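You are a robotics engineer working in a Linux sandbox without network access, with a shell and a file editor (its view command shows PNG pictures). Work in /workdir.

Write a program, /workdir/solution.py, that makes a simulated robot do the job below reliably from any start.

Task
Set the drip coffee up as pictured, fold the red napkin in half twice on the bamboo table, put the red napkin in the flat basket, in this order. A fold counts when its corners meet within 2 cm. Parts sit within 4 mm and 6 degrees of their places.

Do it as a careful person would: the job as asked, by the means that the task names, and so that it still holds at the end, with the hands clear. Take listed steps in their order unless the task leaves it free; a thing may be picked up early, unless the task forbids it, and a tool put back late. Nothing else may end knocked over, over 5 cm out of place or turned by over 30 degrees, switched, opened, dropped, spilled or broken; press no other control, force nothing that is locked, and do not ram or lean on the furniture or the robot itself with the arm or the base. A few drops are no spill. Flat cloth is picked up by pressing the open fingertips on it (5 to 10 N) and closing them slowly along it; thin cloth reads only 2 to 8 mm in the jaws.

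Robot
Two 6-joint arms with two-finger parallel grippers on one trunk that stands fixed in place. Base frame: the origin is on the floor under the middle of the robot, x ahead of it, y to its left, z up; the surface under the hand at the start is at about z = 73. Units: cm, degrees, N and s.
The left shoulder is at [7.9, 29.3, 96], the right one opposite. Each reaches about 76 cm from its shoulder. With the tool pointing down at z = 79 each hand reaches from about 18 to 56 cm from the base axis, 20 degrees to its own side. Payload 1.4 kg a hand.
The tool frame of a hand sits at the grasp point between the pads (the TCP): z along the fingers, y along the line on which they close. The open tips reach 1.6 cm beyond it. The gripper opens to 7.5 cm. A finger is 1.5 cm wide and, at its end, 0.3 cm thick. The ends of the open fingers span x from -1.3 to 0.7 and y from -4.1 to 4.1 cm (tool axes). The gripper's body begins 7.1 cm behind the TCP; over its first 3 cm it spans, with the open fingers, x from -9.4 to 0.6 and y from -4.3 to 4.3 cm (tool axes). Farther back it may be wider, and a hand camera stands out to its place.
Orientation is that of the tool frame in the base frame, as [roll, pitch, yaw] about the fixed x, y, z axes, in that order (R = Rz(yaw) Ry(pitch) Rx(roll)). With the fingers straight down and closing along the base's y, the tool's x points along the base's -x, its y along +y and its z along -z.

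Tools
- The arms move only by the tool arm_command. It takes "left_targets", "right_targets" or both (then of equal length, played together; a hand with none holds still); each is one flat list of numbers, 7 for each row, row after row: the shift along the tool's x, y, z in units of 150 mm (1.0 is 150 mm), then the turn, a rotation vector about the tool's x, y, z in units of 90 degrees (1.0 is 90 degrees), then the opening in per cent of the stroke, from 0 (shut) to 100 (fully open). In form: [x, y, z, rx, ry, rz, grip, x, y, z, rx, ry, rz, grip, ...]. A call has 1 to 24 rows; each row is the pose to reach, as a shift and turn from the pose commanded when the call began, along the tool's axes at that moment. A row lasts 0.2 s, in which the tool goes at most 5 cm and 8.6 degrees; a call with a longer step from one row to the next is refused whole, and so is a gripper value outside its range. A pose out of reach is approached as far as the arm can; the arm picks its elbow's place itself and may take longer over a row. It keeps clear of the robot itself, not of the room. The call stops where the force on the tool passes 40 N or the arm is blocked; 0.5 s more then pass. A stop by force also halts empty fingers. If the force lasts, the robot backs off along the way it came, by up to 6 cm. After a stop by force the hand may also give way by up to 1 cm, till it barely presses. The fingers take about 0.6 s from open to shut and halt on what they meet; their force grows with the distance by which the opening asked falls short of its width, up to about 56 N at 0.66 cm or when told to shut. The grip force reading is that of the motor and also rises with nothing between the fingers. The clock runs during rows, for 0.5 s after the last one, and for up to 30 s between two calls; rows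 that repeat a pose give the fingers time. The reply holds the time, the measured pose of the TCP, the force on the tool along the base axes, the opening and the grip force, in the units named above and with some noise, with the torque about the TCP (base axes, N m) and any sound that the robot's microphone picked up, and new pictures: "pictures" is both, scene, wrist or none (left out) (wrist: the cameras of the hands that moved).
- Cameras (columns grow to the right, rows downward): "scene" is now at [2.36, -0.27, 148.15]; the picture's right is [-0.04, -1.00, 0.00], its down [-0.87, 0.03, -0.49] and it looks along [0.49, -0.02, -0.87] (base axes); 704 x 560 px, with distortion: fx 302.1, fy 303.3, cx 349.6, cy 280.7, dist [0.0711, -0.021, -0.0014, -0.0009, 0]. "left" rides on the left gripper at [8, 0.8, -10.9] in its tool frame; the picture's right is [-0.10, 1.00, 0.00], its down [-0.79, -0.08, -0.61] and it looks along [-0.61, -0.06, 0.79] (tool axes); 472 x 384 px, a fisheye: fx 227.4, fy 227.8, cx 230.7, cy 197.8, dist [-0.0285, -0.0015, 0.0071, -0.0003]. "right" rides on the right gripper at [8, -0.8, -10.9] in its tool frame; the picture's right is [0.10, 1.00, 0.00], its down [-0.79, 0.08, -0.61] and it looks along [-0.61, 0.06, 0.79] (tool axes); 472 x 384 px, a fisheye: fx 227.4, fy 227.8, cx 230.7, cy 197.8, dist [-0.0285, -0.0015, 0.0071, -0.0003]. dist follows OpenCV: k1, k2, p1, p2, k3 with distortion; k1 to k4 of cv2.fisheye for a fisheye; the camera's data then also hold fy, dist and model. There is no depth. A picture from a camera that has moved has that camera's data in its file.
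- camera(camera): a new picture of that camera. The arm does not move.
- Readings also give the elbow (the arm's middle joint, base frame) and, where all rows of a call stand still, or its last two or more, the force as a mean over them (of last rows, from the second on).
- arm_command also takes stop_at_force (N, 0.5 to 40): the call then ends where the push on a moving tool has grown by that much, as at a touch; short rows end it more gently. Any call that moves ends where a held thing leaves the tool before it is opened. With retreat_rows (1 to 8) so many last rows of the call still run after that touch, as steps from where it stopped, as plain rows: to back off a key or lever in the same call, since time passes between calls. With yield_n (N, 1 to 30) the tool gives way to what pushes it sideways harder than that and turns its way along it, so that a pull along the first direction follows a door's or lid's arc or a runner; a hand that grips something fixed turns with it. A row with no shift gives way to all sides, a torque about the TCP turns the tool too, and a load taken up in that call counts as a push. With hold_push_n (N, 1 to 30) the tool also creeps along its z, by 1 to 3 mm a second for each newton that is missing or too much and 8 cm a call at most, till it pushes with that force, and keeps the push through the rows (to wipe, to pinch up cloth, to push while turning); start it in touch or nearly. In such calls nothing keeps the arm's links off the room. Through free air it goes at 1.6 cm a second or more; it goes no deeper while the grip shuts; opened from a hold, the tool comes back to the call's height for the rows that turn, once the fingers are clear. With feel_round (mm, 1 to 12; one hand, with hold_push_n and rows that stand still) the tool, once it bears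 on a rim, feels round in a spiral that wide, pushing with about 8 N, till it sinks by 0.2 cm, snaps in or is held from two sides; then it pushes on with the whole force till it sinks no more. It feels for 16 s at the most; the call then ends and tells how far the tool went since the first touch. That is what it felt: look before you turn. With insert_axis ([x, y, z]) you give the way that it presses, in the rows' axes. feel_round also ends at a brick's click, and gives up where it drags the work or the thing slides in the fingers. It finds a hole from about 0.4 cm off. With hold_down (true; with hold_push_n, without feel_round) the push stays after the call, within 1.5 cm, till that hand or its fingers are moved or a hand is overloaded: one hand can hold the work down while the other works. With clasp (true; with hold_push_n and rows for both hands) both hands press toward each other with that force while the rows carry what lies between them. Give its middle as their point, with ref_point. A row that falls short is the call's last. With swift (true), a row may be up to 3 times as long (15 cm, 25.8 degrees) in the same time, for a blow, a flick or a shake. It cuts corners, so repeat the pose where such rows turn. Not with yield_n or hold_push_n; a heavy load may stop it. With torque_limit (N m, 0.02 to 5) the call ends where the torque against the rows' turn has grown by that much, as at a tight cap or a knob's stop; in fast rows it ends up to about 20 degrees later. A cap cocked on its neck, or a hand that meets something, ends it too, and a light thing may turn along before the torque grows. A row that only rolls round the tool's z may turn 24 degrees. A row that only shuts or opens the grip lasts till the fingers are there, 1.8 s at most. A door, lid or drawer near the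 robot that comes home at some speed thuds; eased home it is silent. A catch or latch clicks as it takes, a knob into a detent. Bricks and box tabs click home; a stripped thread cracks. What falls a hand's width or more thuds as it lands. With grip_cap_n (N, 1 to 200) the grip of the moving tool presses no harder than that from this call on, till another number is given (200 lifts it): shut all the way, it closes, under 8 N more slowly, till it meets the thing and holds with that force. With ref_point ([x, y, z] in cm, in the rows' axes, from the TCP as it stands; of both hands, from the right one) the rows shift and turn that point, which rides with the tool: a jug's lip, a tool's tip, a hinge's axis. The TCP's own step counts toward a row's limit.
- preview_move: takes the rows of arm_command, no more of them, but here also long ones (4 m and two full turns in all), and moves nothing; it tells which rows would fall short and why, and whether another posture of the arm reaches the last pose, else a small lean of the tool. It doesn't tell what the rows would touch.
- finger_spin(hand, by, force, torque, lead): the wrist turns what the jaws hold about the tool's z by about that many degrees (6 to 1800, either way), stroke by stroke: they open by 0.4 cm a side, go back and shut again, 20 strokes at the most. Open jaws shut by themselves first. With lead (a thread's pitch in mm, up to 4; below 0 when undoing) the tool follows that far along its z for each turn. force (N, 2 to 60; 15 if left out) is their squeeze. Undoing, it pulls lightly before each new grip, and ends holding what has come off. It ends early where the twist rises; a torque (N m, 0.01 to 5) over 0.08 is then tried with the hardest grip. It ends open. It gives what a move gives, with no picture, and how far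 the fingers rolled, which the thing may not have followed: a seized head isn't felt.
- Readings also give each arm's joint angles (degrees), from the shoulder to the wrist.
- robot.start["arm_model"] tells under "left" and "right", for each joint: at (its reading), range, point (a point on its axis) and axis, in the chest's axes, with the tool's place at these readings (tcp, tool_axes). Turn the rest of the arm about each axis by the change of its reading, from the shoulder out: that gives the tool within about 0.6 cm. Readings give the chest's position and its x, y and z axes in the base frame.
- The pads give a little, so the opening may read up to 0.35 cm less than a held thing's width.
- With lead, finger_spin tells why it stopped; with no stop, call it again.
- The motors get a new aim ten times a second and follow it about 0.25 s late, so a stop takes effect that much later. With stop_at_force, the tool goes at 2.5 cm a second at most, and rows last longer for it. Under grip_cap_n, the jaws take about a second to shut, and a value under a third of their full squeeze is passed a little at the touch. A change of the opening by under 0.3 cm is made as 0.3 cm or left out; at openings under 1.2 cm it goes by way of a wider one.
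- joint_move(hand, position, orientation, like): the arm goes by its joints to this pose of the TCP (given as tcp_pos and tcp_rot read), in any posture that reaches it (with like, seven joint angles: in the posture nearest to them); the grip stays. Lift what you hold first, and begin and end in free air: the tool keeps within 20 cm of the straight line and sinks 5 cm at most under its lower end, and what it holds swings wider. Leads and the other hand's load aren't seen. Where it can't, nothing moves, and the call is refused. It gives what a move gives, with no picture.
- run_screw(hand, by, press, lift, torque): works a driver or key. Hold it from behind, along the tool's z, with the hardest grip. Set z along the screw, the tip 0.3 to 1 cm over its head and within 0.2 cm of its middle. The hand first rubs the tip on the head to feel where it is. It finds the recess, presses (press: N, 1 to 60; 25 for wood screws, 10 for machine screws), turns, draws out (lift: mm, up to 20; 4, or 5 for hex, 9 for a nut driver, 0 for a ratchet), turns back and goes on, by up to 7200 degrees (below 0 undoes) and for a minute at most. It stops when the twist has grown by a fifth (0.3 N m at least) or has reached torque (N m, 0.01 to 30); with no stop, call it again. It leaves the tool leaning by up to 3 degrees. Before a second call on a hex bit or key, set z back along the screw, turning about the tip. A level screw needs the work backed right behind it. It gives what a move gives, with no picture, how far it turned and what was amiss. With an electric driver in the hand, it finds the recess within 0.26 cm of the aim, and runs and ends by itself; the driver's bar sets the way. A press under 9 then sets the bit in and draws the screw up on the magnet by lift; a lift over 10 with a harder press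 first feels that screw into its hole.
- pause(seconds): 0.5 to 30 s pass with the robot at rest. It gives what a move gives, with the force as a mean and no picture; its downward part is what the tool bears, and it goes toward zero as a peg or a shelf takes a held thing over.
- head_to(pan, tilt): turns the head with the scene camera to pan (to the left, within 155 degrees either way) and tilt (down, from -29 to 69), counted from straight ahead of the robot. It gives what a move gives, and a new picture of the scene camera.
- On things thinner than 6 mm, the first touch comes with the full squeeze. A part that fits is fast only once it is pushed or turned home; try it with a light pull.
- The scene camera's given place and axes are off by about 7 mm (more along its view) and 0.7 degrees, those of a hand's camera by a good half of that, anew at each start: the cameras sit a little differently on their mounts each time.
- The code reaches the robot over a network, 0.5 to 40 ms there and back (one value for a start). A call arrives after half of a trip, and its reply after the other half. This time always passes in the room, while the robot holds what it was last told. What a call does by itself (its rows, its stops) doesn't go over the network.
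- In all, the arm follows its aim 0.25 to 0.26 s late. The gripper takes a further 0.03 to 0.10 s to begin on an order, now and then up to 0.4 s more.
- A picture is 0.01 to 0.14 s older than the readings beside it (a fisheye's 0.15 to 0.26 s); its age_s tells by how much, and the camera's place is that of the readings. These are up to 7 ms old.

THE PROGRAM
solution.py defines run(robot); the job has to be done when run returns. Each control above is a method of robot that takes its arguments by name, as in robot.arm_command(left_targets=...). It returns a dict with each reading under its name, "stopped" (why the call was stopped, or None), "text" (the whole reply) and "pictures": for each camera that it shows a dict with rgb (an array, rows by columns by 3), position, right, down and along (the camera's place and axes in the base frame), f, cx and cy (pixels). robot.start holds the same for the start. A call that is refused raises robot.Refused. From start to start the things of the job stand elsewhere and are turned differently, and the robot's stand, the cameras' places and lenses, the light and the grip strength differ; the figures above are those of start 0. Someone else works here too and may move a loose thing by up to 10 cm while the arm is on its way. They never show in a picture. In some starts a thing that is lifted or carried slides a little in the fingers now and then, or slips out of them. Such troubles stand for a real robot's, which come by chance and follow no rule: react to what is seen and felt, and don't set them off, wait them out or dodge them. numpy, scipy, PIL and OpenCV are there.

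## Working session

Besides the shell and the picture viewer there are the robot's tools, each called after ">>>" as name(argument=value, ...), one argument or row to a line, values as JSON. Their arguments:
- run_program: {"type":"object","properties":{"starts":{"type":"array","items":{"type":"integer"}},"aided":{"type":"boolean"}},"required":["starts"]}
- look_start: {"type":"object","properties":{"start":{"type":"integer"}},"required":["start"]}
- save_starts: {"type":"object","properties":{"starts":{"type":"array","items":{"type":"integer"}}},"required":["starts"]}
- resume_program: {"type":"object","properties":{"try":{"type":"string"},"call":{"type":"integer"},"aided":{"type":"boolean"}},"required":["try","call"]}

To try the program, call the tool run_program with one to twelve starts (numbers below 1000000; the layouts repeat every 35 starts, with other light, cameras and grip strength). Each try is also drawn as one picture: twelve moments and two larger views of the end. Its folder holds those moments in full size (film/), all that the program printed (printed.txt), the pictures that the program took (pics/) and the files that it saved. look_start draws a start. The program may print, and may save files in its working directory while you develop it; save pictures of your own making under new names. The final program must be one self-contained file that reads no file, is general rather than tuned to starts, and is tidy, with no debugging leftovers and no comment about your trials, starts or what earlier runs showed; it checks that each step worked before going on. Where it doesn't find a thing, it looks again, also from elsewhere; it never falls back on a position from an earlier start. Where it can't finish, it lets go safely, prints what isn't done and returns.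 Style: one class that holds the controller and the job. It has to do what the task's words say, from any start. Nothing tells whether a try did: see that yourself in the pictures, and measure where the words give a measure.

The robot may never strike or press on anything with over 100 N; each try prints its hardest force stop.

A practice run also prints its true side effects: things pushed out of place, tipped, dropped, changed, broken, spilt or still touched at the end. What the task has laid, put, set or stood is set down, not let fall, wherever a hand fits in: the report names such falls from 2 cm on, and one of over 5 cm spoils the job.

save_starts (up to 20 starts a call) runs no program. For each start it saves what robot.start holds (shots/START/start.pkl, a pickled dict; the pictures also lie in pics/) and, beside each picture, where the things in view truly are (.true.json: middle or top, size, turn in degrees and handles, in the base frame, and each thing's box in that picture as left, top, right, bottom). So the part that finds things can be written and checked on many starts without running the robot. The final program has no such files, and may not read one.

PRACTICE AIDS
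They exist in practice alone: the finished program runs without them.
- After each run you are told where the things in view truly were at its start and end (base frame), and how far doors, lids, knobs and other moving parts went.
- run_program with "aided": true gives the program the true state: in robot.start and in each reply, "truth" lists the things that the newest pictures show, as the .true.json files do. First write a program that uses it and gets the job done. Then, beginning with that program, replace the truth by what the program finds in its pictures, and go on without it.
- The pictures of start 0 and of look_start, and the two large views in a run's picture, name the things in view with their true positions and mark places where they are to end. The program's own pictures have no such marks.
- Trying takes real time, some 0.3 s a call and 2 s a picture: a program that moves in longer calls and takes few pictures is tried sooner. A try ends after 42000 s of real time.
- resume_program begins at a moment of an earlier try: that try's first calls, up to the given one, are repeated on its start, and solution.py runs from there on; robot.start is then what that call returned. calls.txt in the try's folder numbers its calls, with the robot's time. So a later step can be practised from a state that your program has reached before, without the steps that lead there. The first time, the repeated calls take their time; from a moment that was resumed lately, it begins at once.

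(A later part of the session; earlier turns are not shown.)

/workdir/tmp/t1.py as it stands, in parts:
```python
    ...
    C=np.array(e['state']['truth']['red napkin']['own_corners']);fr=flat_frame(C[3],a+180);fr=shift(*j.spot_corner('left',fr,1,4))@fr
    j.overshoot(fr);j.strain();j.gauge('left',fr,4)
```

>>> run_program(
  starts=[1159,1156,1157,1158,1160,1162,1164,1166,1168,1172,1181,1185],
  aided=true,
)

```text
start 1159: the program ran to its end; ended at 351 s after 159 calls; force stops 0; side effects: none; picture: runs/051_start1159/film.png
truly, at the start (base frame, cm): coffee server middle [67.0, -5.0, 73.9], turned -83.0 degrees; small tumbler middle [49.6, 0.9, 76.9], turned -119.0 degrees; phin cup middle [35.8, -8.9, 76.0], turned -84.0 degrees; phin press middle [35.9, 2.1, 75.0], turned 147.0 degrees; phin lid middle [45.2, -8.6, 74.5], turned -99.0 degrees; milk pot middle [37.9, -18.1, 75.3], turned -101.0 degrees; small tea cup middle [51.5, -17.2, 75.1], turned -69.0 degrees; red napkin middle [51.0, 21.7, 73.0], its own corners [[36.0, 38.0, 73.1], [34.8, 7.8, 73.1], [65.1, 6.1, 73.1], [66.3, 36.3, 73.1]], 100% lying open; bamboo table top [65.0, 36.5, 73.0], turned -90.0 degrees; guest basket top [45.9, -33.3, 73.4], turned -85.0 degrees; flat basket middle [45.9, -33.3, 74.2], turned -85.0 degrees
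truly, at the end (base frame, cm): coffee server middle [67.0, -5.0, 73.9], turned -83.0 degrees; small tumbler middle [52.7, 3.5, 76.9], turned -118.0 degrees; phin cup middle [35.8, -8.9, 76.0], turned -84.0 degrees; phin press middle [35.0, -2.4, 75.0], turned 103.0 degrees; phin lid middle [48.9, -38.7, 74.9], turned -86.0 degrees; milk pot middle [37.9, -18.1, 75.3], turned -101.0 degrees; small tea cup middle [52.5, -18.6, 75.1], turned -45.0 degrees; red napkin middle [44.0, 2.5, 73.6], its own corners [[35.7, 8.0, 73.1], [35.5, 8.7, 73.4], [36.0, 7.6, 73.9], [36.3, 7.3, 73.1]], 26% lying open; bamboo table top [65.0, 36.5, 73.0], turned -90.0 degrees; guest basket top [45.9, -33.3, 73.4], turned -85.0 degrees; flat basket middle [45.9, -33.3, 74.2], turned -85.0 degrees

start 1156: the program ran to its end; ended at 316 s after 131 calls; force stops 0; side effects: none; picture: runs/051_start1156/film.png
truly, at the start (base frame, cm): coffee server middle [61.7, -20.1, 73.9], turned -80.0 degrees; small tumbler middle [44.4, -10.0, 76.9], turned -99.0 degrees; phin cup middle [39.4, -19.6, 76.0], turned -87.0 degrees; phin press middle [34.0, -7.3, 75.0], turned -93.0 degrees; phin lid middle [48.2, -19.2, 74.5], turned -87.0 degrees; milk pot middle [39.4, -28.5, 75.3], turned -84.0 degrees; small tea cup middle [48.8, -27.9, 75.1], turned -84.0 degrees; red napkin middle [52.0, 11.3, 73.0], its own corners [[34.8, 25.3, 73.1], [38.0, -4.8, 73.1], [68.2, -2.1, 73.1], [65.0, 27.9, 73.1]], 100% lying open; bamboo table top [65.0, 26.5, 73.0], turned -90.0 degrees; guest basket top [48.1, -43.2, 73.4], turned -91.0 degrees; flat basket middle [48.1, -43.2, 74.2], turned -91.0 degrees
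truly, at the end (base frame, cm): coffee server middle [61.7, -20.1, 73.9], turned -80.0 degrees; small tumbler middle [53.6, -7.5, 75.6], turned 36.0 degrees; phin cup middle [37.8, -23.8, 76.1], turned -122.0 degrees; phin press middle [31.6, -10.7, 75.0], turned -135.0 degrees; phin lid middle [49.7, -20.9, 74.5], turned -78.0 degrees; milk pot middle [39.3, -29.3, 75.3], turned -77.0 degrees; small tea cup middle [48.8, -27.9, 75.1], turned -84.0 degrees; red napkin middle [46.0, -40.7, 74.7], its own corners [[40.1, -37.1, 73.5], [38.7, -35.3, 74.8], [44.5, -35.7, 74.9], [40.8, -39.0, 73.5]], 18% lying open; bamboo table top [65.0, 26.5, 73.0], turned -90.0 degrees; guest basket top [48.1, -43.2, 73.4], turned -91.0 degrees; flat basket middle [48.1, -43.2, 74.2], turned -91.0 degrees

start 1157: the program ran to its end; ended at 388 s after 180 calls; force stops 0; side effects: none; picture: runs/051_start1157/film.png
truly, at the start (base frame, cm): coffee server middle [61.3, -5.0, 73.9], turned -93.0 degrees; small tumbler middle [43.8, 0.7, 76.9], turned -10.0 degrees; phin cup middle [38.0, -8.7, 76.0], turned -90.0 degrees; phin press middle [35.6, 1.7, 75.0], turned 104.0 degrees; phin lid middle [46.1, -8.8, 74.5], turned -90.0 degrees; milk pot middle [36.4, -16.2, 75.3], turned -86.0 degrees; small tea cup middle [43.9, -16.3, 75.1], turned -89.0 degrees; red napkin middle [46.4, 21.7, 73.0], its own corners [[31.4, 38.1, 73.1], [30.1, 7.9, 73.1], [60.4, 6.0, 73.1], [61.7, 36.2, 73.1]], 100% lying open; bamboo table top [65.0, 36.5, 73.0], turned -90.0 degrees; guest basket top [45.3, -32.7, 73.4], turned -99.0 degrees; flat basket middle [45.3, -32.7, 74.2], turned -99.0 degrees
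truly, at the end (base frame, cm): coffee server middle [61.3, -5.0, 73.9], turned -93.0 degrees; small tumbler middle [51.8, 2.7, 76.9], turned -3.0 degrees; phin cup middle [38.0, -8.7, 76.1], turned -90.0 degrees; phin press middle [35.2, -0.2, 75.0], turned 100.0 degrees; phin lid middle [47.1, -7.7, 74.5], turned -116.0 degrees; milk pot middle [36.4, -16.2, 75.3], turned -86.0 degrees; small tea cup middle [43.9, -16.3, 75.1], turned -89.0 degrees; red napkin middle [42.6, 1.8, 73.7], its own corners [[36.4, 9.0, 73.1], [34.1, 8.0, 73.1], [35.0, 7.5, 73.5], [37.0, 8.3, 73.1]], 26% lying open; bamboo table top [65.0, 36.5, 73.0], turned -90.0 degrees; guest basket top [45.3, -32.7, 73.4], turned -99.0 degrees; flat basket middle [45.3, -32.7, 74.2], turned -99.0 degrees

start 1158: the program ran to its end; ended at 319 s after 137 calls; force stops 0; side effects: none; picture: runs/051_start1158/film.png
truly, at the start (base frame, cm): coffee server middle [61.6, -13.7, 73.9], turned -80.0 degrees; small tumbler middle [47.4, -5.9, 76.9], turned -63.0 degrees; phin cup middle [37.1, -13.2, 76.0], turned -85.0 degrees; phin press middle [37.7, -2.9, 75.0], turned -145.0 degrees; phin lid middle [47.8, -14.0, 74.5], turned -90.0 degrees; milk pot middle [37.3, -22.0, 75.3], turned -95.0 degrees; small tea cup middle [46.6, -21.5, 75.1], turned -89.0 degrees; red napkin middle [50.1, 17.5, 73.0], its own corners [[33.8, 32.6, 73.1], [35.1, 2.3, 73.1], [65.4, 3.0, 73.1], [64.1, 33.3, 73.1]], 100% lying open; bamboo table top [65.0, 31.5, 73.0], turned -90.0 degrees; guest basket top [53.9, -37.5, 73.4], turned -92.0 degrees; flat basket middle [53.9, -37.5, 74.2], turned -92.0 degrees
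truly, at the end (base frame, cm): coffee server middle [61.6, -13.8, 73.9], turned -81.0 degrees; small tumbler middle [51.8, -6.3, 76.9], turned -91.0 degrees; phin cup middle [42.0, -24.4, 76.0], turned -148.0 degrees; phin press middle [36.3, -13.9, 75.0], turned -174.0 degrees; phin lid middle [53.0, -20.9, 74.5], turned -67.0 degrees; milk pot middle [36.3, -23.3, 75.3], turned -104.0 degrees; small tea cup middle [51.1, -25.1, 75.2], turned -128.0 degrees; red napkin middle [54.5, -38.8, 73.8], its own corners [[46.3, -33.3, 73.5], [47.5, -31.4, 74.7], [44.7, -36.8, 73.7], [47.5, -33.6, 73.5]], 30% lying open; bamboo table top [65.0, 31.5, 73.0], turned -90.0 degrees; guest basket top [54.1, -38.3, 73.4], turned -91.0 degrees; flat basket middle [54.1, -38.3, 74.2], turned -91.0 degrees

start 1160: the program ran to its end; ended at 341 s after 150 calls; force stops 0; side effects: none; picture: runs/051_start1160/film.png
truly, at the start (base frame, cm): coffee server middle [70.4, -15.0, 73.9], turned -79.0 degrees; small tumbler middle [54.8, -11.6, 76.9], turned -92.0 degrees; phin cup middle [43.2, -18.0, 76.0], turned -87.0 degrees; phin press middle [45.3, -9.4, 75.0], turned -117.0 degrees; phin lid middle [54.1, -19.1, 74.5], turned -86.0 degrees; milk pot middle [44.5, -27.0, 75.3], turned -18.0 degrees; small tea cup middle [57.6, -26.6, 75.1], turned -100.0 degrees; red napkin middle [58.6, 12.3, 73.0], its own corners [[43.5, 28.6, 73.1], [42.5, -1.7, 73.1], [72.8, -3.3, 73.1], [73.8, 26.9, 73.1]], 100% lying open; bamboo table top [70.0, 26.5, 73.0], turned -90.0 degrees; guest basket top [53.5, -42.6, 73.4], turned -90.0 degrees; flat basket middle [53.5, -42.6, 74.2], turned -90.0 degrees
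truly, at the end (base frame, cm): coffee server middle [70.4, -15.0, 73.9], turned -79.0 degrees; small tumbler middle [56.5, -11.5, 76.9], turned -96.0 degrees; phin cup middle [39.9, -23.8, 76.1], turned -114.0 degrees; phin press middle [55.3, -49.4, 75.4], turned -108.0 degrees; phin lid middle [55.1, -19.7, 74.5], turned -78.0 degrees; milk pot middle [44.6, -28.6, 75.3], turned -34.0 degrees; small tea cup middle [57.6, -26.6, 75.1], turned -100.0 degrees; red napkin middle [55.0, -42.7, 74.0], its own corners [[48.5, -36.5, 73.5], [47.4, -36.6, 74.3], [46.0, -36.2, 73.9], [47.9, -37.5, 73.5]], 27% lying open; bamboo table top [70.0, 26.5, 73.0], turned -90.0 degrees; guest basket top [53.5, -42.6, 73.4], turned -90.0 degrees; flat basket middle [53.5, -42.6, 74.2], turned -90.0 degrees

start 1162: the program ran to its end; ended at 398 s after 185 calls; force stops 0; side effects: none; picture: runs/051_start1162/film.png
truly, at the start (base frame, cm): coffee server middle [51.9, -24.5, 73.9], turned -72.0 degrees; small tumbler middle [37.8, -15.2, 76.9], turned -92.0 degrees; phin cup middle [28.8, -23.8, 76.0], turned -84.0 degrees; phin press middle [27.2, -12.2, 75.0], turned -81.0 degrees; phin lid middle [37.8, -23.9, 74.5], turned -89.0 degrees; milk pot middle [26.5, -32.3, 75.3], turned -83.0 degrees; small tea cup middle [36.4, -32.7, 75.1], turned -111.0 degrees; red napkin middle [37.5, 6.6, 73.0], its own corners [[22.8, 23.2, 73.1], [21.0, -7.0, 73.1], [51.3, -9.3, 73.1], [53.0, 20.9, 73.1]], 100% lying open; bamboo table top [55.0, 21.5, 73.0], turned -90.0 degrees; guest basket top [35.7, -47.6, 73.4], turned -91.0 degrees; flat basket middle [35.7, -47.6, 74.2], turned -91.0 degrees
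truly, at the end (base frame, cm): coffee server middle [52.0, -24.6, 73.9], turned -72.0 degrees; small tumbler middle [41.2, -18.4, 76.9], turned -93.0 degrees; phin cup middle [28.8, -23.8, 76.0], turned -84.0 degrees; phin press middle [26.6, -14.0, 75.0], turned -82.0 degrees; phin lid middle [37.8, -23.9, 74.5], turned -89.0 degrees; milk pot middle [26.5, -32.3, 75.3], turned -83.0 degrees; small tea cup middle [36.4, -32.7, 75.1], turned -111.0 degrees; red napkin middle [34.3, -5.1, 73.4], its own corners [[27.1, 1.0, 73.1], [26.2, 2.4, 73.4], [26.0, 1.0, 74.3], [27.4, 0.5, 73.0]], 29% lying open; bamboo table top [55.0, 21.5, 73.0], turned -90.0 degrees; guest basket top [35.7, -47.6, 73.4], turned -91.0 degrees; flat basket middle [35.7, -47.6, 74.2], turned -91.0 degrees; teal t-shirt middle [46.6, 50.5, 73.2], its own corners (two of the hem, then the upper outer ends) [[24.7, 32.3, 73.2], [22.3, 65.5, 73.2], [56.3, 76.5, 73.3], [59.8, 26.2, 73.3]], the middle of its top edge [66.8, 52.0, 73.2], 100% lying open

start 1164: the program ran to its end; ended at 395 s after 173 calls; force stops 0; side effects: none; picture: runs/051_start1164/film.png
truly, at the start (base frame, cm): coffee server middle [64.5, -24.0, 73.9], turned -90.0 degrees; small tumbler middle [50.0, -13.8, 76.9], turned -97.0 degrees; phin cup middle [43.4, -23.8, 76.0], turned -170.0 degrees; phin press middle [40.1, -12.7, 75.0], turned -91.0 degrees; phin lid middle [52.5, -22.0, 74.5], turned -80.0 degrees; milk pot middle [40.1, -34.0, 75.3], turned -90.0 degrees; small tea cup middle [51.0, -32.2, 75.1], turned -83.0 degrees; red napkin middle [53.2, 6.3, 73.0], its own corners [[39.0, 23.4, 73.1], [36.3, -6.7, 73.1], [66.5, -10.1, 73.1], [69.2, 20.0, 73.1]], 100% lying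 open; bamboo table top [70.0, 21.5, 73.0], turned -90.0 degrees; guest basket top [54.0, -48.4, 73.4], turned -94.0 degrees; flat basket middle [54.0, -48.4, 74.2], turned -94.0 degrees
truly, at the end (base frame, cm): coffee server middle [64.5, -24.0, 73.9], turned -90.0 degrees; small tumbler middle [58.3, -10.1, 76.9], turned -110.0 degrees; phin cup middle [42.0, -30.3, 76.1], turned 145.0 degrees; phin press middle [40.1, -12.7, 75.0], turned -91.0 degrees; phin lid middle [52.7, -24.7, 74.5], turned -75.0 degrees; milk pot middle [39.3, -35.2, 75.3], turned -85.0 degrees; small tea cup middle [56.1, -32.4, 75.1], turned -147.0 degrees; red napkin middle [55.0, -46.8, 74.2], its own corners [[49.8, -40.1, 73.6], [48.3, -36.6, 75.9], [49.2, -39.9, 74.6], [49.2, -41.8, 73.5]], 28% lying open; bamboo table top [70.0, 21.5, 73.0], turned -90.0 degrees; guest basket top [54.0, -48.5, 73.4], turned -94.0 degrees; flat basket middle [54.0, -48.5, 74.2], turned -94.0 degrees

start 1166: the program ran to its end; ended at 412 s after 192 calls; force stops 0; side effects: none; picture: runs/051_start1166/film.png
truly, at the start (base frame, cm): coffee server middle [55.7, -7.2, 73.9], turned -81.0 degrees; small tumbler middle [39.8, 2.0, 76.9], turned -88.0 degrees; phin cup middle [32.8, -9.4, 76.0], turned -80.0 degrees; phin press middle [29.4, -0.6, 75.0], turned -110.0 degrees; phin lid middle [42.9, -6.5, 74.5], turned -86.0 degrees; milk pot middle [31.7, -18.1, 75.3], turned -116.0 degrees; small tea cup middle [42.1, -16.9, 75.1], turned -23.0 degrees; red napkin middle [42.7, 22.7, 73.0], its own corners [[27.7, 39.0, 73.1], [26.5, 8.8, 73.1], [56.8, 7.0, 73.1], [58.0, 37.2, 73.1]], 100% lying open; bamboo table top [60.0, 36.5, 73.0], turned -90.0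 degrees; guest basket top [41.9, -32.8, 73.4], turned -88.0 degrees; flat basket middle [41.9, -32.8, 74.2], turned -88.0 degrees; coffee leaflet middle [79.8, -15.1, 86.3], turned -86.0 degrees
truly, at the end (base frame, cm): coffee server middle [56.3, -7.1, 73.9], turned -80.0 degrees; small tumbler middle [42.5, -13.7, 75.6], turned -176.0 degrees; phin cup middle [32.5, -10.0, 76.1], turned -85.0 degrees; phin press middle [29.4, -0.6, 75.0], turned -110.0 degrees; phin lid middle [47.1, -10.4, 74.5], turned -56.0 degrees; milk pot middle [31.7, -18.1, 75.3], turned -116.0 degrees; small tea cup middle [42.6, -19.7, 75.1], turned -25.0 degrees; red napkin middle [39.3, -3.5, 73.9], its own corners [[32.2, 2.2, 73.1], [30.9, 2.4, 73.7], [32.6, 3.1, 74.0], [32.1, 0.7, 73.1]], 22% lying open; bamboo table top [60.0, 36.5, 73.0], turned -90.0 degrees; guest basket top [41.9, -32.8, 73.4], turned -88.0 degrees; flat basket middle [41.9, -32.8, 74.2], turned -88.0 degrees

start 1168: the program ran to its end; ended at 410 s after 172 calls; force stops 0; side effects: none; picture: runs/051_start1168/film.png
truly, at the start (base frame, cm): coffee server middle [58.0, -4.6, 73.9], turned -87.0 degrees; small tumbler middle [45.4, 7.3, 76.9], turned -88.0 degrees; phin cup middle [35.3, -3.7, 76.0], turned -54.0 degrees; phin press middle [37.1, 6.1, 75.0], turned -14.0 degrees; phin lid middle [45.4, -2.5, 74.5], turned -7.0 degrees; milk pot middle [35.6, -14.9, 75.3], turned -109.0 degrees; small tea cup middle [45.6, -11.2, 75.1], turned -87.0 degrees; red napkin middle [50.1, 25.9, 73.0], its own corners [[34.6, 41.8, 73.1], [34.3, 11.5, 73.1], [64.7, 10.7, 73.1], [64.9, 40.9, 73.1]], 100% lying open; bamboo table top [65.0, 41.5, 73.0], turned -90.0 degrees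; guest basket top [49.9, -29.1, 73.4], turned -90.0 degrees; flat basket middle [49.9, -29.1, 74.2], turned -90.0 degrees
truly, at the end (base frame, cm): coffee server middle [59.6, -4.9, 73.9], turned -91.0 degrees; small tumbler middle [50.8, -4.2, 76.1], turned 34.0 degrees; phin cup middle [34.9, -4.1, 76.1], turned -55.0 degrees; phin press middle [33.4, 0.6, 75.0], turned -25.0 degrees; phin lid middle [54.2, -24.0, 76.2], turned -7.0 degrees; milk pot middle [35.6, -14.9, 75.3], turned -109.0 degrees; small tea cup middle [40.9, -18.1, 75.1], turned 84.0 degrees; red napkin middle [48.7, -22.6, 74.9], its own corners [[43.1, -8.7, 73.1], [53.5, -23.8, 79.0], [54.0, -23.8, 79.4], [43.5, -9.2, 73.1]], 25% lying open; bamboo table top [65.0, 41.5, 73.0], turned -90.0 degrees; guest basket top [49.8, -33.5, 73.4], turned -97.0 degrees; flat basket middle [49.8, -33.5, 74.2], turned -97.0 degrees

start 1172: the program ran to its end; ended at 323 s after 137 calls; force stops 1, the hardest at 40 N; side effects: none; picture: runs/051_start1172/film.png
truly, at the start (base frame, cm): coffee server middle [66.1, -21.6, 73.9], turned -89.0 degrees; small tumbler middle [53.3, -10.6, 76.9], turned -97.0 degrees; phin cup middle [44.3, -19.0, 76.0], turned -88.0 degrees; phin press middle [45.0, -9.6, 75.0], turned -95.0 degrees; phin lid middle [53.7, -19.7, 74.5], turned -90.0 degrees; milk pot middle [41.7, -27.5, 75.3], turned -43.0 degrees; small tea cup middle [49.3, -27.1, 75.1], turned -98.0 degrees; red napkin middle [55.1, 10.9, 73.0], its own corners [[39.6, 26.8, 73.1], [39.3, -3.5, 73.1], [69.7, -4.3, 73.1], [69.9, 25.9, 73.1]], 100% lying open; bamboo table top [70.0, 26.5, 73.0], turned -90.0 degrees; guest basket top [51.1, -42.9, 73.4], turned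 -86.0 degrees; flat basket middle [51.1, -42.9, 74.2], turned -86.0 degrees
truly, at the end (base frame, cm): coffee server middle [66.1, -21.6, 73.9], turned -89.0 degrees; small tumbler middle [56.8, -9.5, 76.9], turned -90.0 degrees; phin cup middle [39.9, -23.3, 76.0], turned -105.0 degrees; phin press middle [47.9, -30.8, 75.0], turned -165.0 degrees; phin lid middle [53.8, -19.9, 74.5], turned -87.0 degrees; milk pot middle [41.3, -28.7, 75.3], turned -39.0 degrees; small tea cup middle [49.3, -27.2, 75.1], turned -98.0 degrees; red napkin middle [48.3, -41.4, 74.4], its own corners [[41.0, -36.3, 74.4], [40.1, -35.6, 76.0], [41.0, -38.2, 75.6], [41.8, -36.5, 73.6]], 23% lying open; bamboo table top [70.0, 26.5, 73.0], turned -90.0 degrees; guest basket top [51.1, -42.9, 73.4], turned -86.0 degrees; flat basket middle [51.1, -42.9, 74.2], turned -86.0 degrees

start 1181: the program ran to its end; ended at 381 s after 167 calls; force stops 0; side effects: none; picture: runs/051_start1181/film.png
truly, at the start (base frame, cm): coffee server middle [55.0, -18.4, 73.9], turned -89.0 degrees; small tumbler middle [39.3, -9.7, 76.9], turned -95.0 degrees; phin cup middle [33.0, -18.7, 76.0], turned -90.0 degrees; phin press middle [30.8, -8.3, 75.0], turned -68.0 degrees; phin lid middle [42.7, -18.6, 74.5], turned -80.0 degrees; milk pot middle [28.8, -34.7, 75.3], turned 38.0 degrees; small tea cup middle [34.2, -26.8, 75.1], turned -85.0 degrees; red napkin middle [41.1, 11.3, 73.0], its own corners [[25.7, 27.3, 73.1], [25.2, -2.9, 73.1], [55.5, -4.1, 73.1], [56.1, 26.2, 73.1]], 100% lying open; bamboo table top [60.0, 26.5, 73.0], turned -90.0 degrees; guest basket top [44.1, -43.2, 73.4], turned -88.0 degrees; flat basket middle [44.1, -43.2, 74.2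], turned -88.0 degrees
truly, at the end (base frame, cm): coffee server middle [55.0, -18.4, 73.9], turned -89.0 degrees; small tumbler middle [44.9, -8.7, 76.9], turned -146.0 degrees; phin cup middle [31.1, -22.9, 76.1], turned -91.0 degrees; phin press middle [30.2, -11.4, 75.0], turned -72.0 degrees; phin lid middle [44.8, -23.4, 74.5], turned -72.0 degrees; milk pot middle [28.8, -34.7, 75.3], turned 38.0 degrees; small tea cup middle [32.7, -31.4, 75.2], turned 0.0 degrees; red napkin middle [45.1, -44.5, 73.8], its own corners [[37.2, -38.6, 73.5], [36.4, -39.7, 74.2], [36.2, -39.4, 74.3], [36.2, -39.4, 73.5]], 27% lying open; bamboo table top [60.0, 26.5, 73.0], turned -90.0 degrees; guest basket top [44.1, -43.2, 73.4], turned -88.0 degrees; flat basket middle [44.1, -43.2, 74.2], turned -88.0 degrees; teal t-shirt middle [51.6, 55.5, 73.2], its own corners (two of the hem, then the upper outer ends) [[29.7, 37.3, 73.2], [27.3, 70.5, 73.2], [61.3, 81.5, 73.3], [64.8, 31.2, 73.3]], the middle of its top edge [71.8, 57.0, 73.2], 100% lying open

start 1185: the program ran to its end; ended at 349 s after 152 calls; force stops 0; side effects: none; picture: runs/051_start1185/film.png
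truly, at the start (base frame, cm): coffee server middle [65.9, -15.3, 73.9], turned -85.0 degrees; small tumbler middle [50.2, -4.9, 76.9], turned -176.0 degrees; phin cup middle [41.0, -12.8, 76.0], turned -97.0 degrees; phin press middle [40.5, -1.4, 75.0], turned -90.0 degrees; phin lid middle [50.5, -14.4, 74.5], turned -92.0 degrees; milk pot middle [45.1, -21.3, 75.3], turned -81.0 degrees; small tea cup middle [38.2, -29.8, 75.1], turned 106.0 degrees; red napkin middle [55.6, 17.1, 73.0], its own corners [[40.1, 33.0, 73.1], [39.8, 2.7, 73.1], [70.2, 1.9, 73.1], [70.4, 32.1, 73.1]], 100% lying open; bamboo table top [70.0, 31.5, 73.0], turned -90.0 degrees; guest basket top [53.0, -37.4, 73.4], turned -92.0 degrees; flat basket middle [53.0, -37.4, 74.2], turned -92.0 degrees
truly, at the end (base frame, cm): coffee server middle [65.9, -15.3, 73.9], turned -85.0 degrees; small tumbler middle [56.7, -4.6, 76.9], turned -149.0 degrees; phin cup middle [41.0, -12.8, 76.1], turned -97.0 degrees; phin press middle [39.9, -6.7, 75.0], turned -95.0 degrees; phin lid middle [55.5, -24.6, 74.5], turned -62.0 degrees; milk pot middle [45.9, -22.4, 75.3], turned -113.0 degrees; small tea cup middle [38.2, -29.8, 75.1], turned 106.0 degrees; red napkin middle [54.5, -36.5, 74.1], its own corners [[49.4, -28.3, 73.6], [48.5, -27.6, 74.9], [48.8, -28.9, 74.2], [48.8, -28.8, 73.5]], 27% lying open; bamboo table top [70.0, 31.5, 73.0], turned -90.0 degrees; guest basket top [53.0, -37.4, 73.4], turned -93.0 degrees; flat basket middle [53.0, -37.4, 74.2], turned -93.0 degrees
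```

```bash
cd /workdir/tmp; python3 seq.py 051 F1 pre F2 SW cap | sed 's/{.*}//' | cut -c1-135; for d in ../runs/051_*; do echo ${d: -4} $(grep "^@ \(gauge\|overshoot\|strain\)" $d/out.txt | sed 's/@ //; s/obs [0-9]* //; s/gauge/g/; s/overshoot/OV/; s/strain/s/; s/\.00//; s/  */ /g' | tr '\n' ' '); done
```

```text
1156  ['Done.']
   F1  #36 a  7 0-3  0.7,-2.1, 0.2 | 1-2  1.4,-0.4, 0.1
   pre #74 a 15 c0  0.8,-1.1, 0.1 | c1  2.2,-0.6, 0.0 | c2  0.2,-0.4, 0.2 MAX 2.3 xy 2.3
   F2  #78 a 14 c0  1.0,-1.2, 0.0 | c1  2.4,-0.6, 0.0 | c2  1.7,-0.6, 0.3 MAX 2.5 xy 2.5
   SW  #83 a 91 c0  1.1,-1.1, 0.1 | c1  2.6,-0.5, 0.0 | c2  1.6,-0.2, 0.3 MAX 2.6 xy 2.6
   cap #89 a 97 c0  1.2,-1.1, 0.0 | c1  2.8,-0.7, 0.1 | c2  0.5, 1.3, 0.0 MAX 3.1 xy 3.1
1157  ['the fingers did not catch the napkin', 'Not done: putting the napkin in the basket']
   F1  #42 a 14 0-3  0.6,-0.7, 0.3 | 1-2  1.2, 0.2,-0.2
   pre #74 a 20 c0  0.7, 0.4, 0.0 | c1 -0.7, 2.6, 0.0 | c2 -2.2, 0.9, 1.6 MAX 3.3 xy 2.9
   F2  #78 a 19 c0  0.6, 0.5, 0.0 | c1 -0.4, 2.8, 0.0 | c2 -0.9, 1.6, 0.4 MAX 2.8 xy 2.8
   SW  #83 a 91 c0  0.6, 0.6, 0.0 | c1 -0.4, 2.9, 0.0 | c2 -0.9, 1.8, 0.5 MAX 2.9 xy 2.9
   cap #101 a 92 c0  0.7, 0.6, 0.0 | c1 -0.2, 2.9, 0.0 | c2 -0.7, 2.0, 0.4 MAX 2.9 xy 2.9
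1158  ['Done.']
   F1  #36 a 12 0-3  0.9,-1.3, 0.3 | 1-2  1.2, 0.4, 0.0
   pre #68 a 21 c0  0.1, 1.4, 0.0 | c1 -4.4,-0.1, 2.3 | c2 -5.0, 0.6, 2.6 MAX 5.8 xy 5.1
   F2  #72 a 16 c0 -0.0, 1.4, 0.0 | c1  1.3, 0.7, 1.0 | c2 -1.0, 2.5, 0.3 MAX 3.0 xy 2.9
   SW  #77 a 89 c0 -0.1, 1.4, 0.1 | c1  1.4, 0.7, 1.1 | c2 -0.9, 2.5, 0.3 MAX 3.0 xy 2.9
   cap #83 a 94 c0  0.1, 1.4, 0.1 | c1  1.5, 0.6, 1.1 | c2 -3.0, 4.1, 0.1 MAX 5.8 xy 5.7
1159  ['the napkin does not lie in the basket', 'Not done: putting the napkin in the basket']
   F1  #36 a 10 0-3  0.1,-1.4, 0.1 | 1-2  0.5,-0.2, 0.2
   pre #68 a  8 c0  0.9, 0.4, 0.0 | c1  1.3, 0.2, 0.4 | c2 -0.6,-0.4, 2.0 MAX 2.6 xy 2.0
   F2  #72 a  8 c0  0.9, 0.5, 0.0 | c1  1.7, 0.6, 0.3 | c2  0.5, 0.2, 0.7 MAX 1.8 xy 1.8
   SW  #77 a 95 c0  0.8, 0.4, 0.0 | c1  1.7, 0.5, 0.3 | c2  0.4, 0.3, 0.8 MAX 1.8 xy 1.7
   cap #89 a101 c0  0.8, 0.4, 0.0 | c1  1.6, 0.6, 0.3 | c2  0.4, 0.2, 0.8 MAX 1.7 xy 1.7
1160  ['Done.']
   F1  #36 a 11 0-3  0.5,-2.3, 1.0 | 1-2  1.0,-0.9, 0.1
   pre #68 a 21 c0  0.7,-1.2, 0.0 | c1  0.5,-0.6, 0.9 | c2  0.5, 1.5, 0.0 MAX 2.8 xy 2.8
   F2  #72 a 21 c0  0.7,-1.3, 0.0 | c1  0.9,-0.0, 0.7 | c2  0.6, 1.6, 0.0 MAX 2.9 xy 2.9
   SW  #77 a 94 c0  0.7,-1.3, 0.0 | c1  0.9, 0.0, 0.8 | c2  0.4, 1.7, 0.0 MAX 2.9 xy 2.9
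   cap #89 a101 c0  0.8,-1.2, 0.0 | c1  0.9, 0.1, 0.8 | c2  0.6, 1.8, 0.0 MAX 3.0 xy 3.0
1162  ['the fingers did not catch the napkin', 'Not done: putting the napkin in the basket']
   F1  #42 a 12 0-3  0.5,-0.7, 0.1 | 1-2  0.5,-0.0, 0.2
   pre #77 a 16 c0  0.7, 0.2, 0.1 | c1  2.2, 1.0, 0.4 | c2  0.1,-0.0, 2.4 MAX 3.1 xy 2.4
   F2  #81 a 18 c0  0.6, 0.1, 0.1 | c1  2.2, 1.0, 0.4 | c2  1.0, 1.2, 1.3 MAX 2.4 xy 2.4
   SW  #86 a 97 c0  0.5, 0.3, 0.1 | c1  2.1, 1.2, 0.3 | c2  0.8, 1.5, 1.3 MAX 2.5 xy 2.4
   cap #104 a 95 c0  0.5, 0.3, 0.1 | c1  2.0, 1.0, 0.4 | c2  0.6, 1.3, 1.3 MAX 2.3 xy 2.2
1164  ['Done.']
   F1  #42 a 13 0-3  0.3,-1.5, 0.8 | 1-2  1.6, 0.6, 0.9
   pre #89 a 28 c0  0.6,-0.6, 0.6 | c1 -1.4, 1.6, 3.2 | c2 -3.6, 1.4, 1.6 MAX 4.7 xy 4.6
   F2  #93 a 19 c0  0.7,-0.5, 0.1 | c1  4.2, 1.5, 0.1 | c2  1.4, 0.9, 1.2 MAX 4.5 xy 4.5
   SW  #98 a 91 c0  0.6,-0.4, 0.1 | c1  4.1, 1.8, 0.1 | c2  1.1, 1.8, 1.3 MAX 4.5 xy 4.5
   cap #104 a100 c0  0.5,-0.4, 0.1 | c1  4.1, 1.6, 0.1 | c2  1.0, 1.8, 1.3 MAX 4.4 xy 4.4
1166  ['the fingers did not catch the napkin', 'Not done: putting the napkin in the basket']
   F1  #48 a  5 0-3  1.1,-1.5, 0.2 | 1-2  1.6, 0.4, 0.0
   pre #80 a  8 c0  1.2,-0.4, 0.0 | c1  1.7, 0.9, 0.2 | c2  1.6,-0.7, 1.4 MAX 2.3 xy 1.9
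   F2  #84 a  8 c0  1.3,-0.4, 0.0 | c1  1.9, 1.0, 0.3 | c2  2.2,-0.6, 1.0 MAX 2.5 xy 2.3
   SW  #89 a 99 c0  1.4,-0.2, 0.0 | c1  1.8, 0.9, 0.7 | c2  2.3,-0.9, 0.9 MAX 2.6 xy 2.5
   cap #107 a 98 c0  1.5,-0.3, 0.0 | c1  1.8, 1.0, 0.6 | c2  2.3,-0.8, 0.9 MAX 2.6 xy 2.5
1168  ['the napkin does not lie in the basket', 'Not done: putting the napkin in the basket']
   F1  #36 a 11 0-3  0.7,-1.9, 0.1 | 1-2  1.5, 0.2, 0.1
   pre #68 a 15 c0  0.2,-0.3, 0.1 | c1  1.0, 1.1, 0.0 | c2 -0.2, 1.6, 0.6 MAX 2.0 xy 1.9
   F2  #72 a 16 c0  0.3,-0.3, 0.0 | c1  1.1, 1.3, 0.0 | c2  0.0, 2.3, 0.1 MAX 2.6 xy 2.6
   SW  #82 a 25 c0  0.2,-0.3, 0.0 | c1 -0.8,-2.5, 0.3 | c2 -1.8,-2.0, 0.6 MAX 2.8 xy 2.7
   cap #94 a 31 c0  0.7,-1.2, 0.0 | c1 -0.1,-3.5, 0.2 | c2 -1.1,-2.8, 0.5 MAX 3.5 xy 3.5
1172  ['Done.']
   F1  #36 a 10 0-3  0.7,-2.0, 0.7 | 1-2  1.2, 0.2, 0.0
   pre #74 a 13 c0  0.2, 1.0, 0.1 | c1  1.1, 1.8, 0.0 | c2 -0.3, 0.9, 0.7 MAX 2.1 xy 2.1
   F2  #78 a 13 c0  0.2, 1.0, 0.2 | c1  1.3, 1.9, 0.0 | c2  0.2, 1.2, 0.4 MAX 2.2 xy 2.2
   SW  #83 a 94 c0  0.3, 1.0, 0.1 | c1  1.2, 1.8, 0.0 | c2  0.0, 1.7, 0.4 MAX 2.2 xy 2.2
   cap #89 a 93 c0  0.3, 1.1, 0.2 | c1  1.2, 1.9, 0.0 | c2 -0.9, 2.2, 0.4 MAX 2.4 xy 2.3
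1181  ['Done.']
   F1  #48 a  8 0-3  0.8,-2.1, 0.1 | 1-2  2.0,-0.1, 0.1
   pre #80 a  8 c0  0.9,-1.1, 0.0 | c1  0.0, 0.2, 0.5 | c2 -0.3, 0.0, 1.7 MAX 2.4 xy 1.6
   F2  #84 a  8 c0  1.0,-1.1, 0.0 | c1  0.1, 0.4, 0.3 | c2  0.4, 0.2, 0.3 MAX 1.8 xy 1.8
   SW  #89 a 96 c0  0.9,-1.1, 0.0 | c1  0.0, 0.4, 0.2 | c2  0.3, 0.4, 0.3 MAX 1.7 xy 1.7
   cap #101 a106 c0  0.8,-1.1, 0.0 | c1 -0.1, 0.4, 0.3 | c2  0.2, 0.5, 0.3 MAX 1.8 xy 1.8
1185  ['Done.']
   F1  #42 a  7 0-3  0.6,-2.2, 0.7 | 1-2  1.0,-0.2, 0.1
   pre #80 a 16 c0  0.6,-1.0, 0.0 | c1  1.2,-0.1, 0.0 | c2 -2.8,-0.1, 3.9 MAX 5.6 xy 4.1
   F2  #84 a 11 c0  0.8,-0.8, 0.0 | c1  1.3, 0.0, 0.0 | c2  1.7,-1.2, 0.0 MAX 2.1 xy 2.1
   SW  #89 a 88 c0  0.6,-0.8, 0.0 | c1  1.2, 0.5, 0.0 | c2  1.3,-0.2, 0.0 MAX 1.4 xy 1.4
   cap #95 a 91 c0  0.6,-0.8, 0.0 | c1  1.0, 0.5, 0.0 | c2  0.2,-0.5, 0.4 MAX 1.4 xy 1.4
1156 g 1 [-0.05 -0.08 -0.37] g 1 [ 0.01 -0.06 0.15] s 0 s 0 s 0 s 0 s 0 s 0 OV 1.12 s 0 s 0 s 0 OV 0.15 s 0
1157 g 1 [0.26 0.02 0.45] g 1 [ 0.23 0.28 -0.41] s 1.65 s 2.50 s 0 s 0 s 0 s 0 OV -2.51 s 0
1158 g 1 [-0.04 0.01 0.07] g 1 [-0. -0.02 0.06] s 0 s 1.80 s 0 s 0 s 0 s 0 OV -1.15 s 0
1159 g 1 [ 0.01 0.02 -0.09] g 1 [ 0.05 -0. 0.05] s 0.98 s 1.08 s 0 s 0 s 0 s 0 OV -1.15 s 0
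1160 g 1 [ 0.04 -0.04 -0.14] g 1 [-0.01 0.03 0.04] s 0 s 1.25 s 0 s 0 s 0 s 0 OV 0.47 s 0
1162 g 1 [ 0.11 -0.11 0.11] g 1 [0.07 0.01 0. ] s 0 s 0 s 0 s 0 s 0.89 s 0 OV 0.53 s 0
1164 g 0 [0. 0. 0.] g 1 [0.64 0.07 0.49] s 1.04 s 2.44 s 0 s 0 s 0 s 0 OV 0.46 s 0
1166 g 1 [0.1 0.11 0.37] g 1 [-0.19 0.01 0.01] s 0 s 1.72 s 0 s 0 s 0 s 0.88 OV -0.48 s 1
1168 g 1 [-0.06 0.02 -0.24] g 1 [ 0.02 -0. 0.01] s 0 s 1.33 s 0 s 0 s 0 s 1.41 OV -1.94 s 1
1172 g 1 [ 0.05 -0.02 0.07] g 1 [ 0.06 0.04 -0.02] s 0 s 2.39 s 0.96 s 0 s 0 s 0 OV 2.14 s 0 s 0 s 0 OV -0.64 s 0
1181 g 1 [ 0.13 -0.03 0.33] g 1 [-0.05 -0.1 0.19] s 0 s 0 s 0 s 0 s 0 s 0 OV -1.41 s 0.87
1185 g 1 [ 0.11 -0.01 0.18] g 1 [ 0.03 0.02 -0.06] s 0 s 2.56 s 0 s 0 s 0 s 0 OV 1.14 s 0 s 0 s 0 OV 0.43 s 0
```

```bash
cd /workdir/tmp; cat f28.py; cat f30.py; cat f26.py; cat f42.py; cat mont.py
```

```text
# f28.py run_start...: left-hand zooms through the fold-2 release and comb
from seq import *
ims=[]
for k in sys.argv[1:]:
    L=load(k.replace('_','_start'));E=[e for e in L if 'second_fold' in e['where'] and e['cam']=='left']
    i=max(n for n,e in enumerate(E) if e['where'].endswith('open_toward'))
    for n in (-1,0,1,2,4,5):
        if i+n>=len(E): ims.append(np.zeros((270,300,3),'u1'));continue
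        e=E[i+n];im=pic(e)['rgb'][...,::-1];im=cv2.resize(im[50:266,115:355][::-1,::-1],(300,270),interpolation=cv2.INTER_CUBIC)
        im=np.clip(im*1.2,0,255).astype('u1');cv2.putText(im,'%s:%d %s'%(k[4:],e['i'],e['where'][-8:]),(3,14),0,.5,(0,255,255),2);ims.append(im)
cv2.imwrite('a.png',mont(ims,6))
# f30.py run_start:idx,...  wrist pictures with cloth spots and true corners
from seq import *
ims=[]
for k in sys.argv[1:]:
    r,ii=k.split(':');L=load(r.replace('_','_start'))
    for i in ii.split(','):
        e=[e for e in L if e['i']==int(i)][0];j=job(e);c=e['cam'];p=j.develop(c,pic(e));eye=j.eye(c);im=p['rgb'][...,::-1].copy()
        S=cloth_spots(p,eye)
        for u in project(p,carry(invert(eye),S[::3])): cv2.circle(im,tuple(int(v) for v in u),0,(0,255,0),-1)
        for n,u in enumerate(project(p,carry(invert(eye),np.array(e['state']['truth']['red napkin']['own_corners'])))): cv2.circle(im,tuple(int(v) for v in u),3,(255,255,0),1)
        cv2.putText(im,'%s:%d %s'%(r[4:],e['i'],e['where'][-14:]),(3,14),0,.5,(0,255,255),2);ims.append(cv2.resize(im,(472,384)))
cv2.imwrite('a.png',mont(ims,3))
# f26.py run_start idx...: pictures
from seq import *
ims=[]
for k in sys.argv[1:]:
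    r,ii=k.split(':');L=load(r.replace('_','_start'))
    for i in ii.split(','):
        e=[e for e in L if e['i']==int(i)][0];im=pic(e)['rgb'][...,::-1].copy();im=cv2.resize(im,(472,384));cv2.putText(im,'%s:%d %s'%(r[4:],e['i'],e['where'][-14:]),(3,14),0,.5,(0,255,255),2);ims.append(im)
cv2.imwrite('a.png',mont(ims,3))
# f42.py run_start...: both wrists in the first legs of fold 2
from seq import *
ims=[]
for k in sys.argv[1:]:
    L=load(k.replace('_','_start').replace('startt','start'));E=[e for e in L if 'second_fold' in e['where']]
    i=max(n for n,e in enumerate(E) if e['where'].endswith('pinch>rise'))
    print(k,[(e['state']['reading']['left_finger_gap']) for e in E[i-7:i+16] if e['cam']=='left'])
    for n in (1,2,3,4,5,6):
        e=E[i+n];im=pic(e)['rgb'][...,::-1];im=cv2.resize(im[0:300,50:420][::-1,::-1],(300,243),interpolation=cv2.INTER_AREA)
        im=np.clip(im*1.2,0,255).astype('u1');cv2.putText(im,'%s:%d %s'%(k[4:],e['i'],e['cam']),(3,14),0,.5,(0,255,255),2);ims.append(im)
cv2.imwrite('a.png',mont(ims,6))
import cv2, numpy as np, sys
def mont(ims, cols):
    h,w=ims[0].shape[:2]
    rows=(len(ims)+cols-1)//cols
    M=np.zeros((rows*h,cols*w,3),np.uint8)
    for i,im in enumerate(ims):
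        M[i//cols*h:(i//cols+1)*h,i%cols*w:(i%cols+1)*w]=im
    return M
if __name__=='__main__':
  for k in range(3):
    ims=[]
    for s in range(12*k,min(35,12*k+12)):
        im=cv2.imread(f'shots/{s}/pics/000_scene.png')[70:390,130:590].copy()
        cv2.putText(im,str(s),(5,20),0,0.7,(0,255,255),2)
        ims.append(im)
    cv2.imwrite(f'tmp/m{k}.png',mont(ims,4))
```

```bash
cd /workdir/tmp; python3 f28.py 051_1157 051_1158 051_1160 051_1164 051_1168
```

```text
(no output)
```

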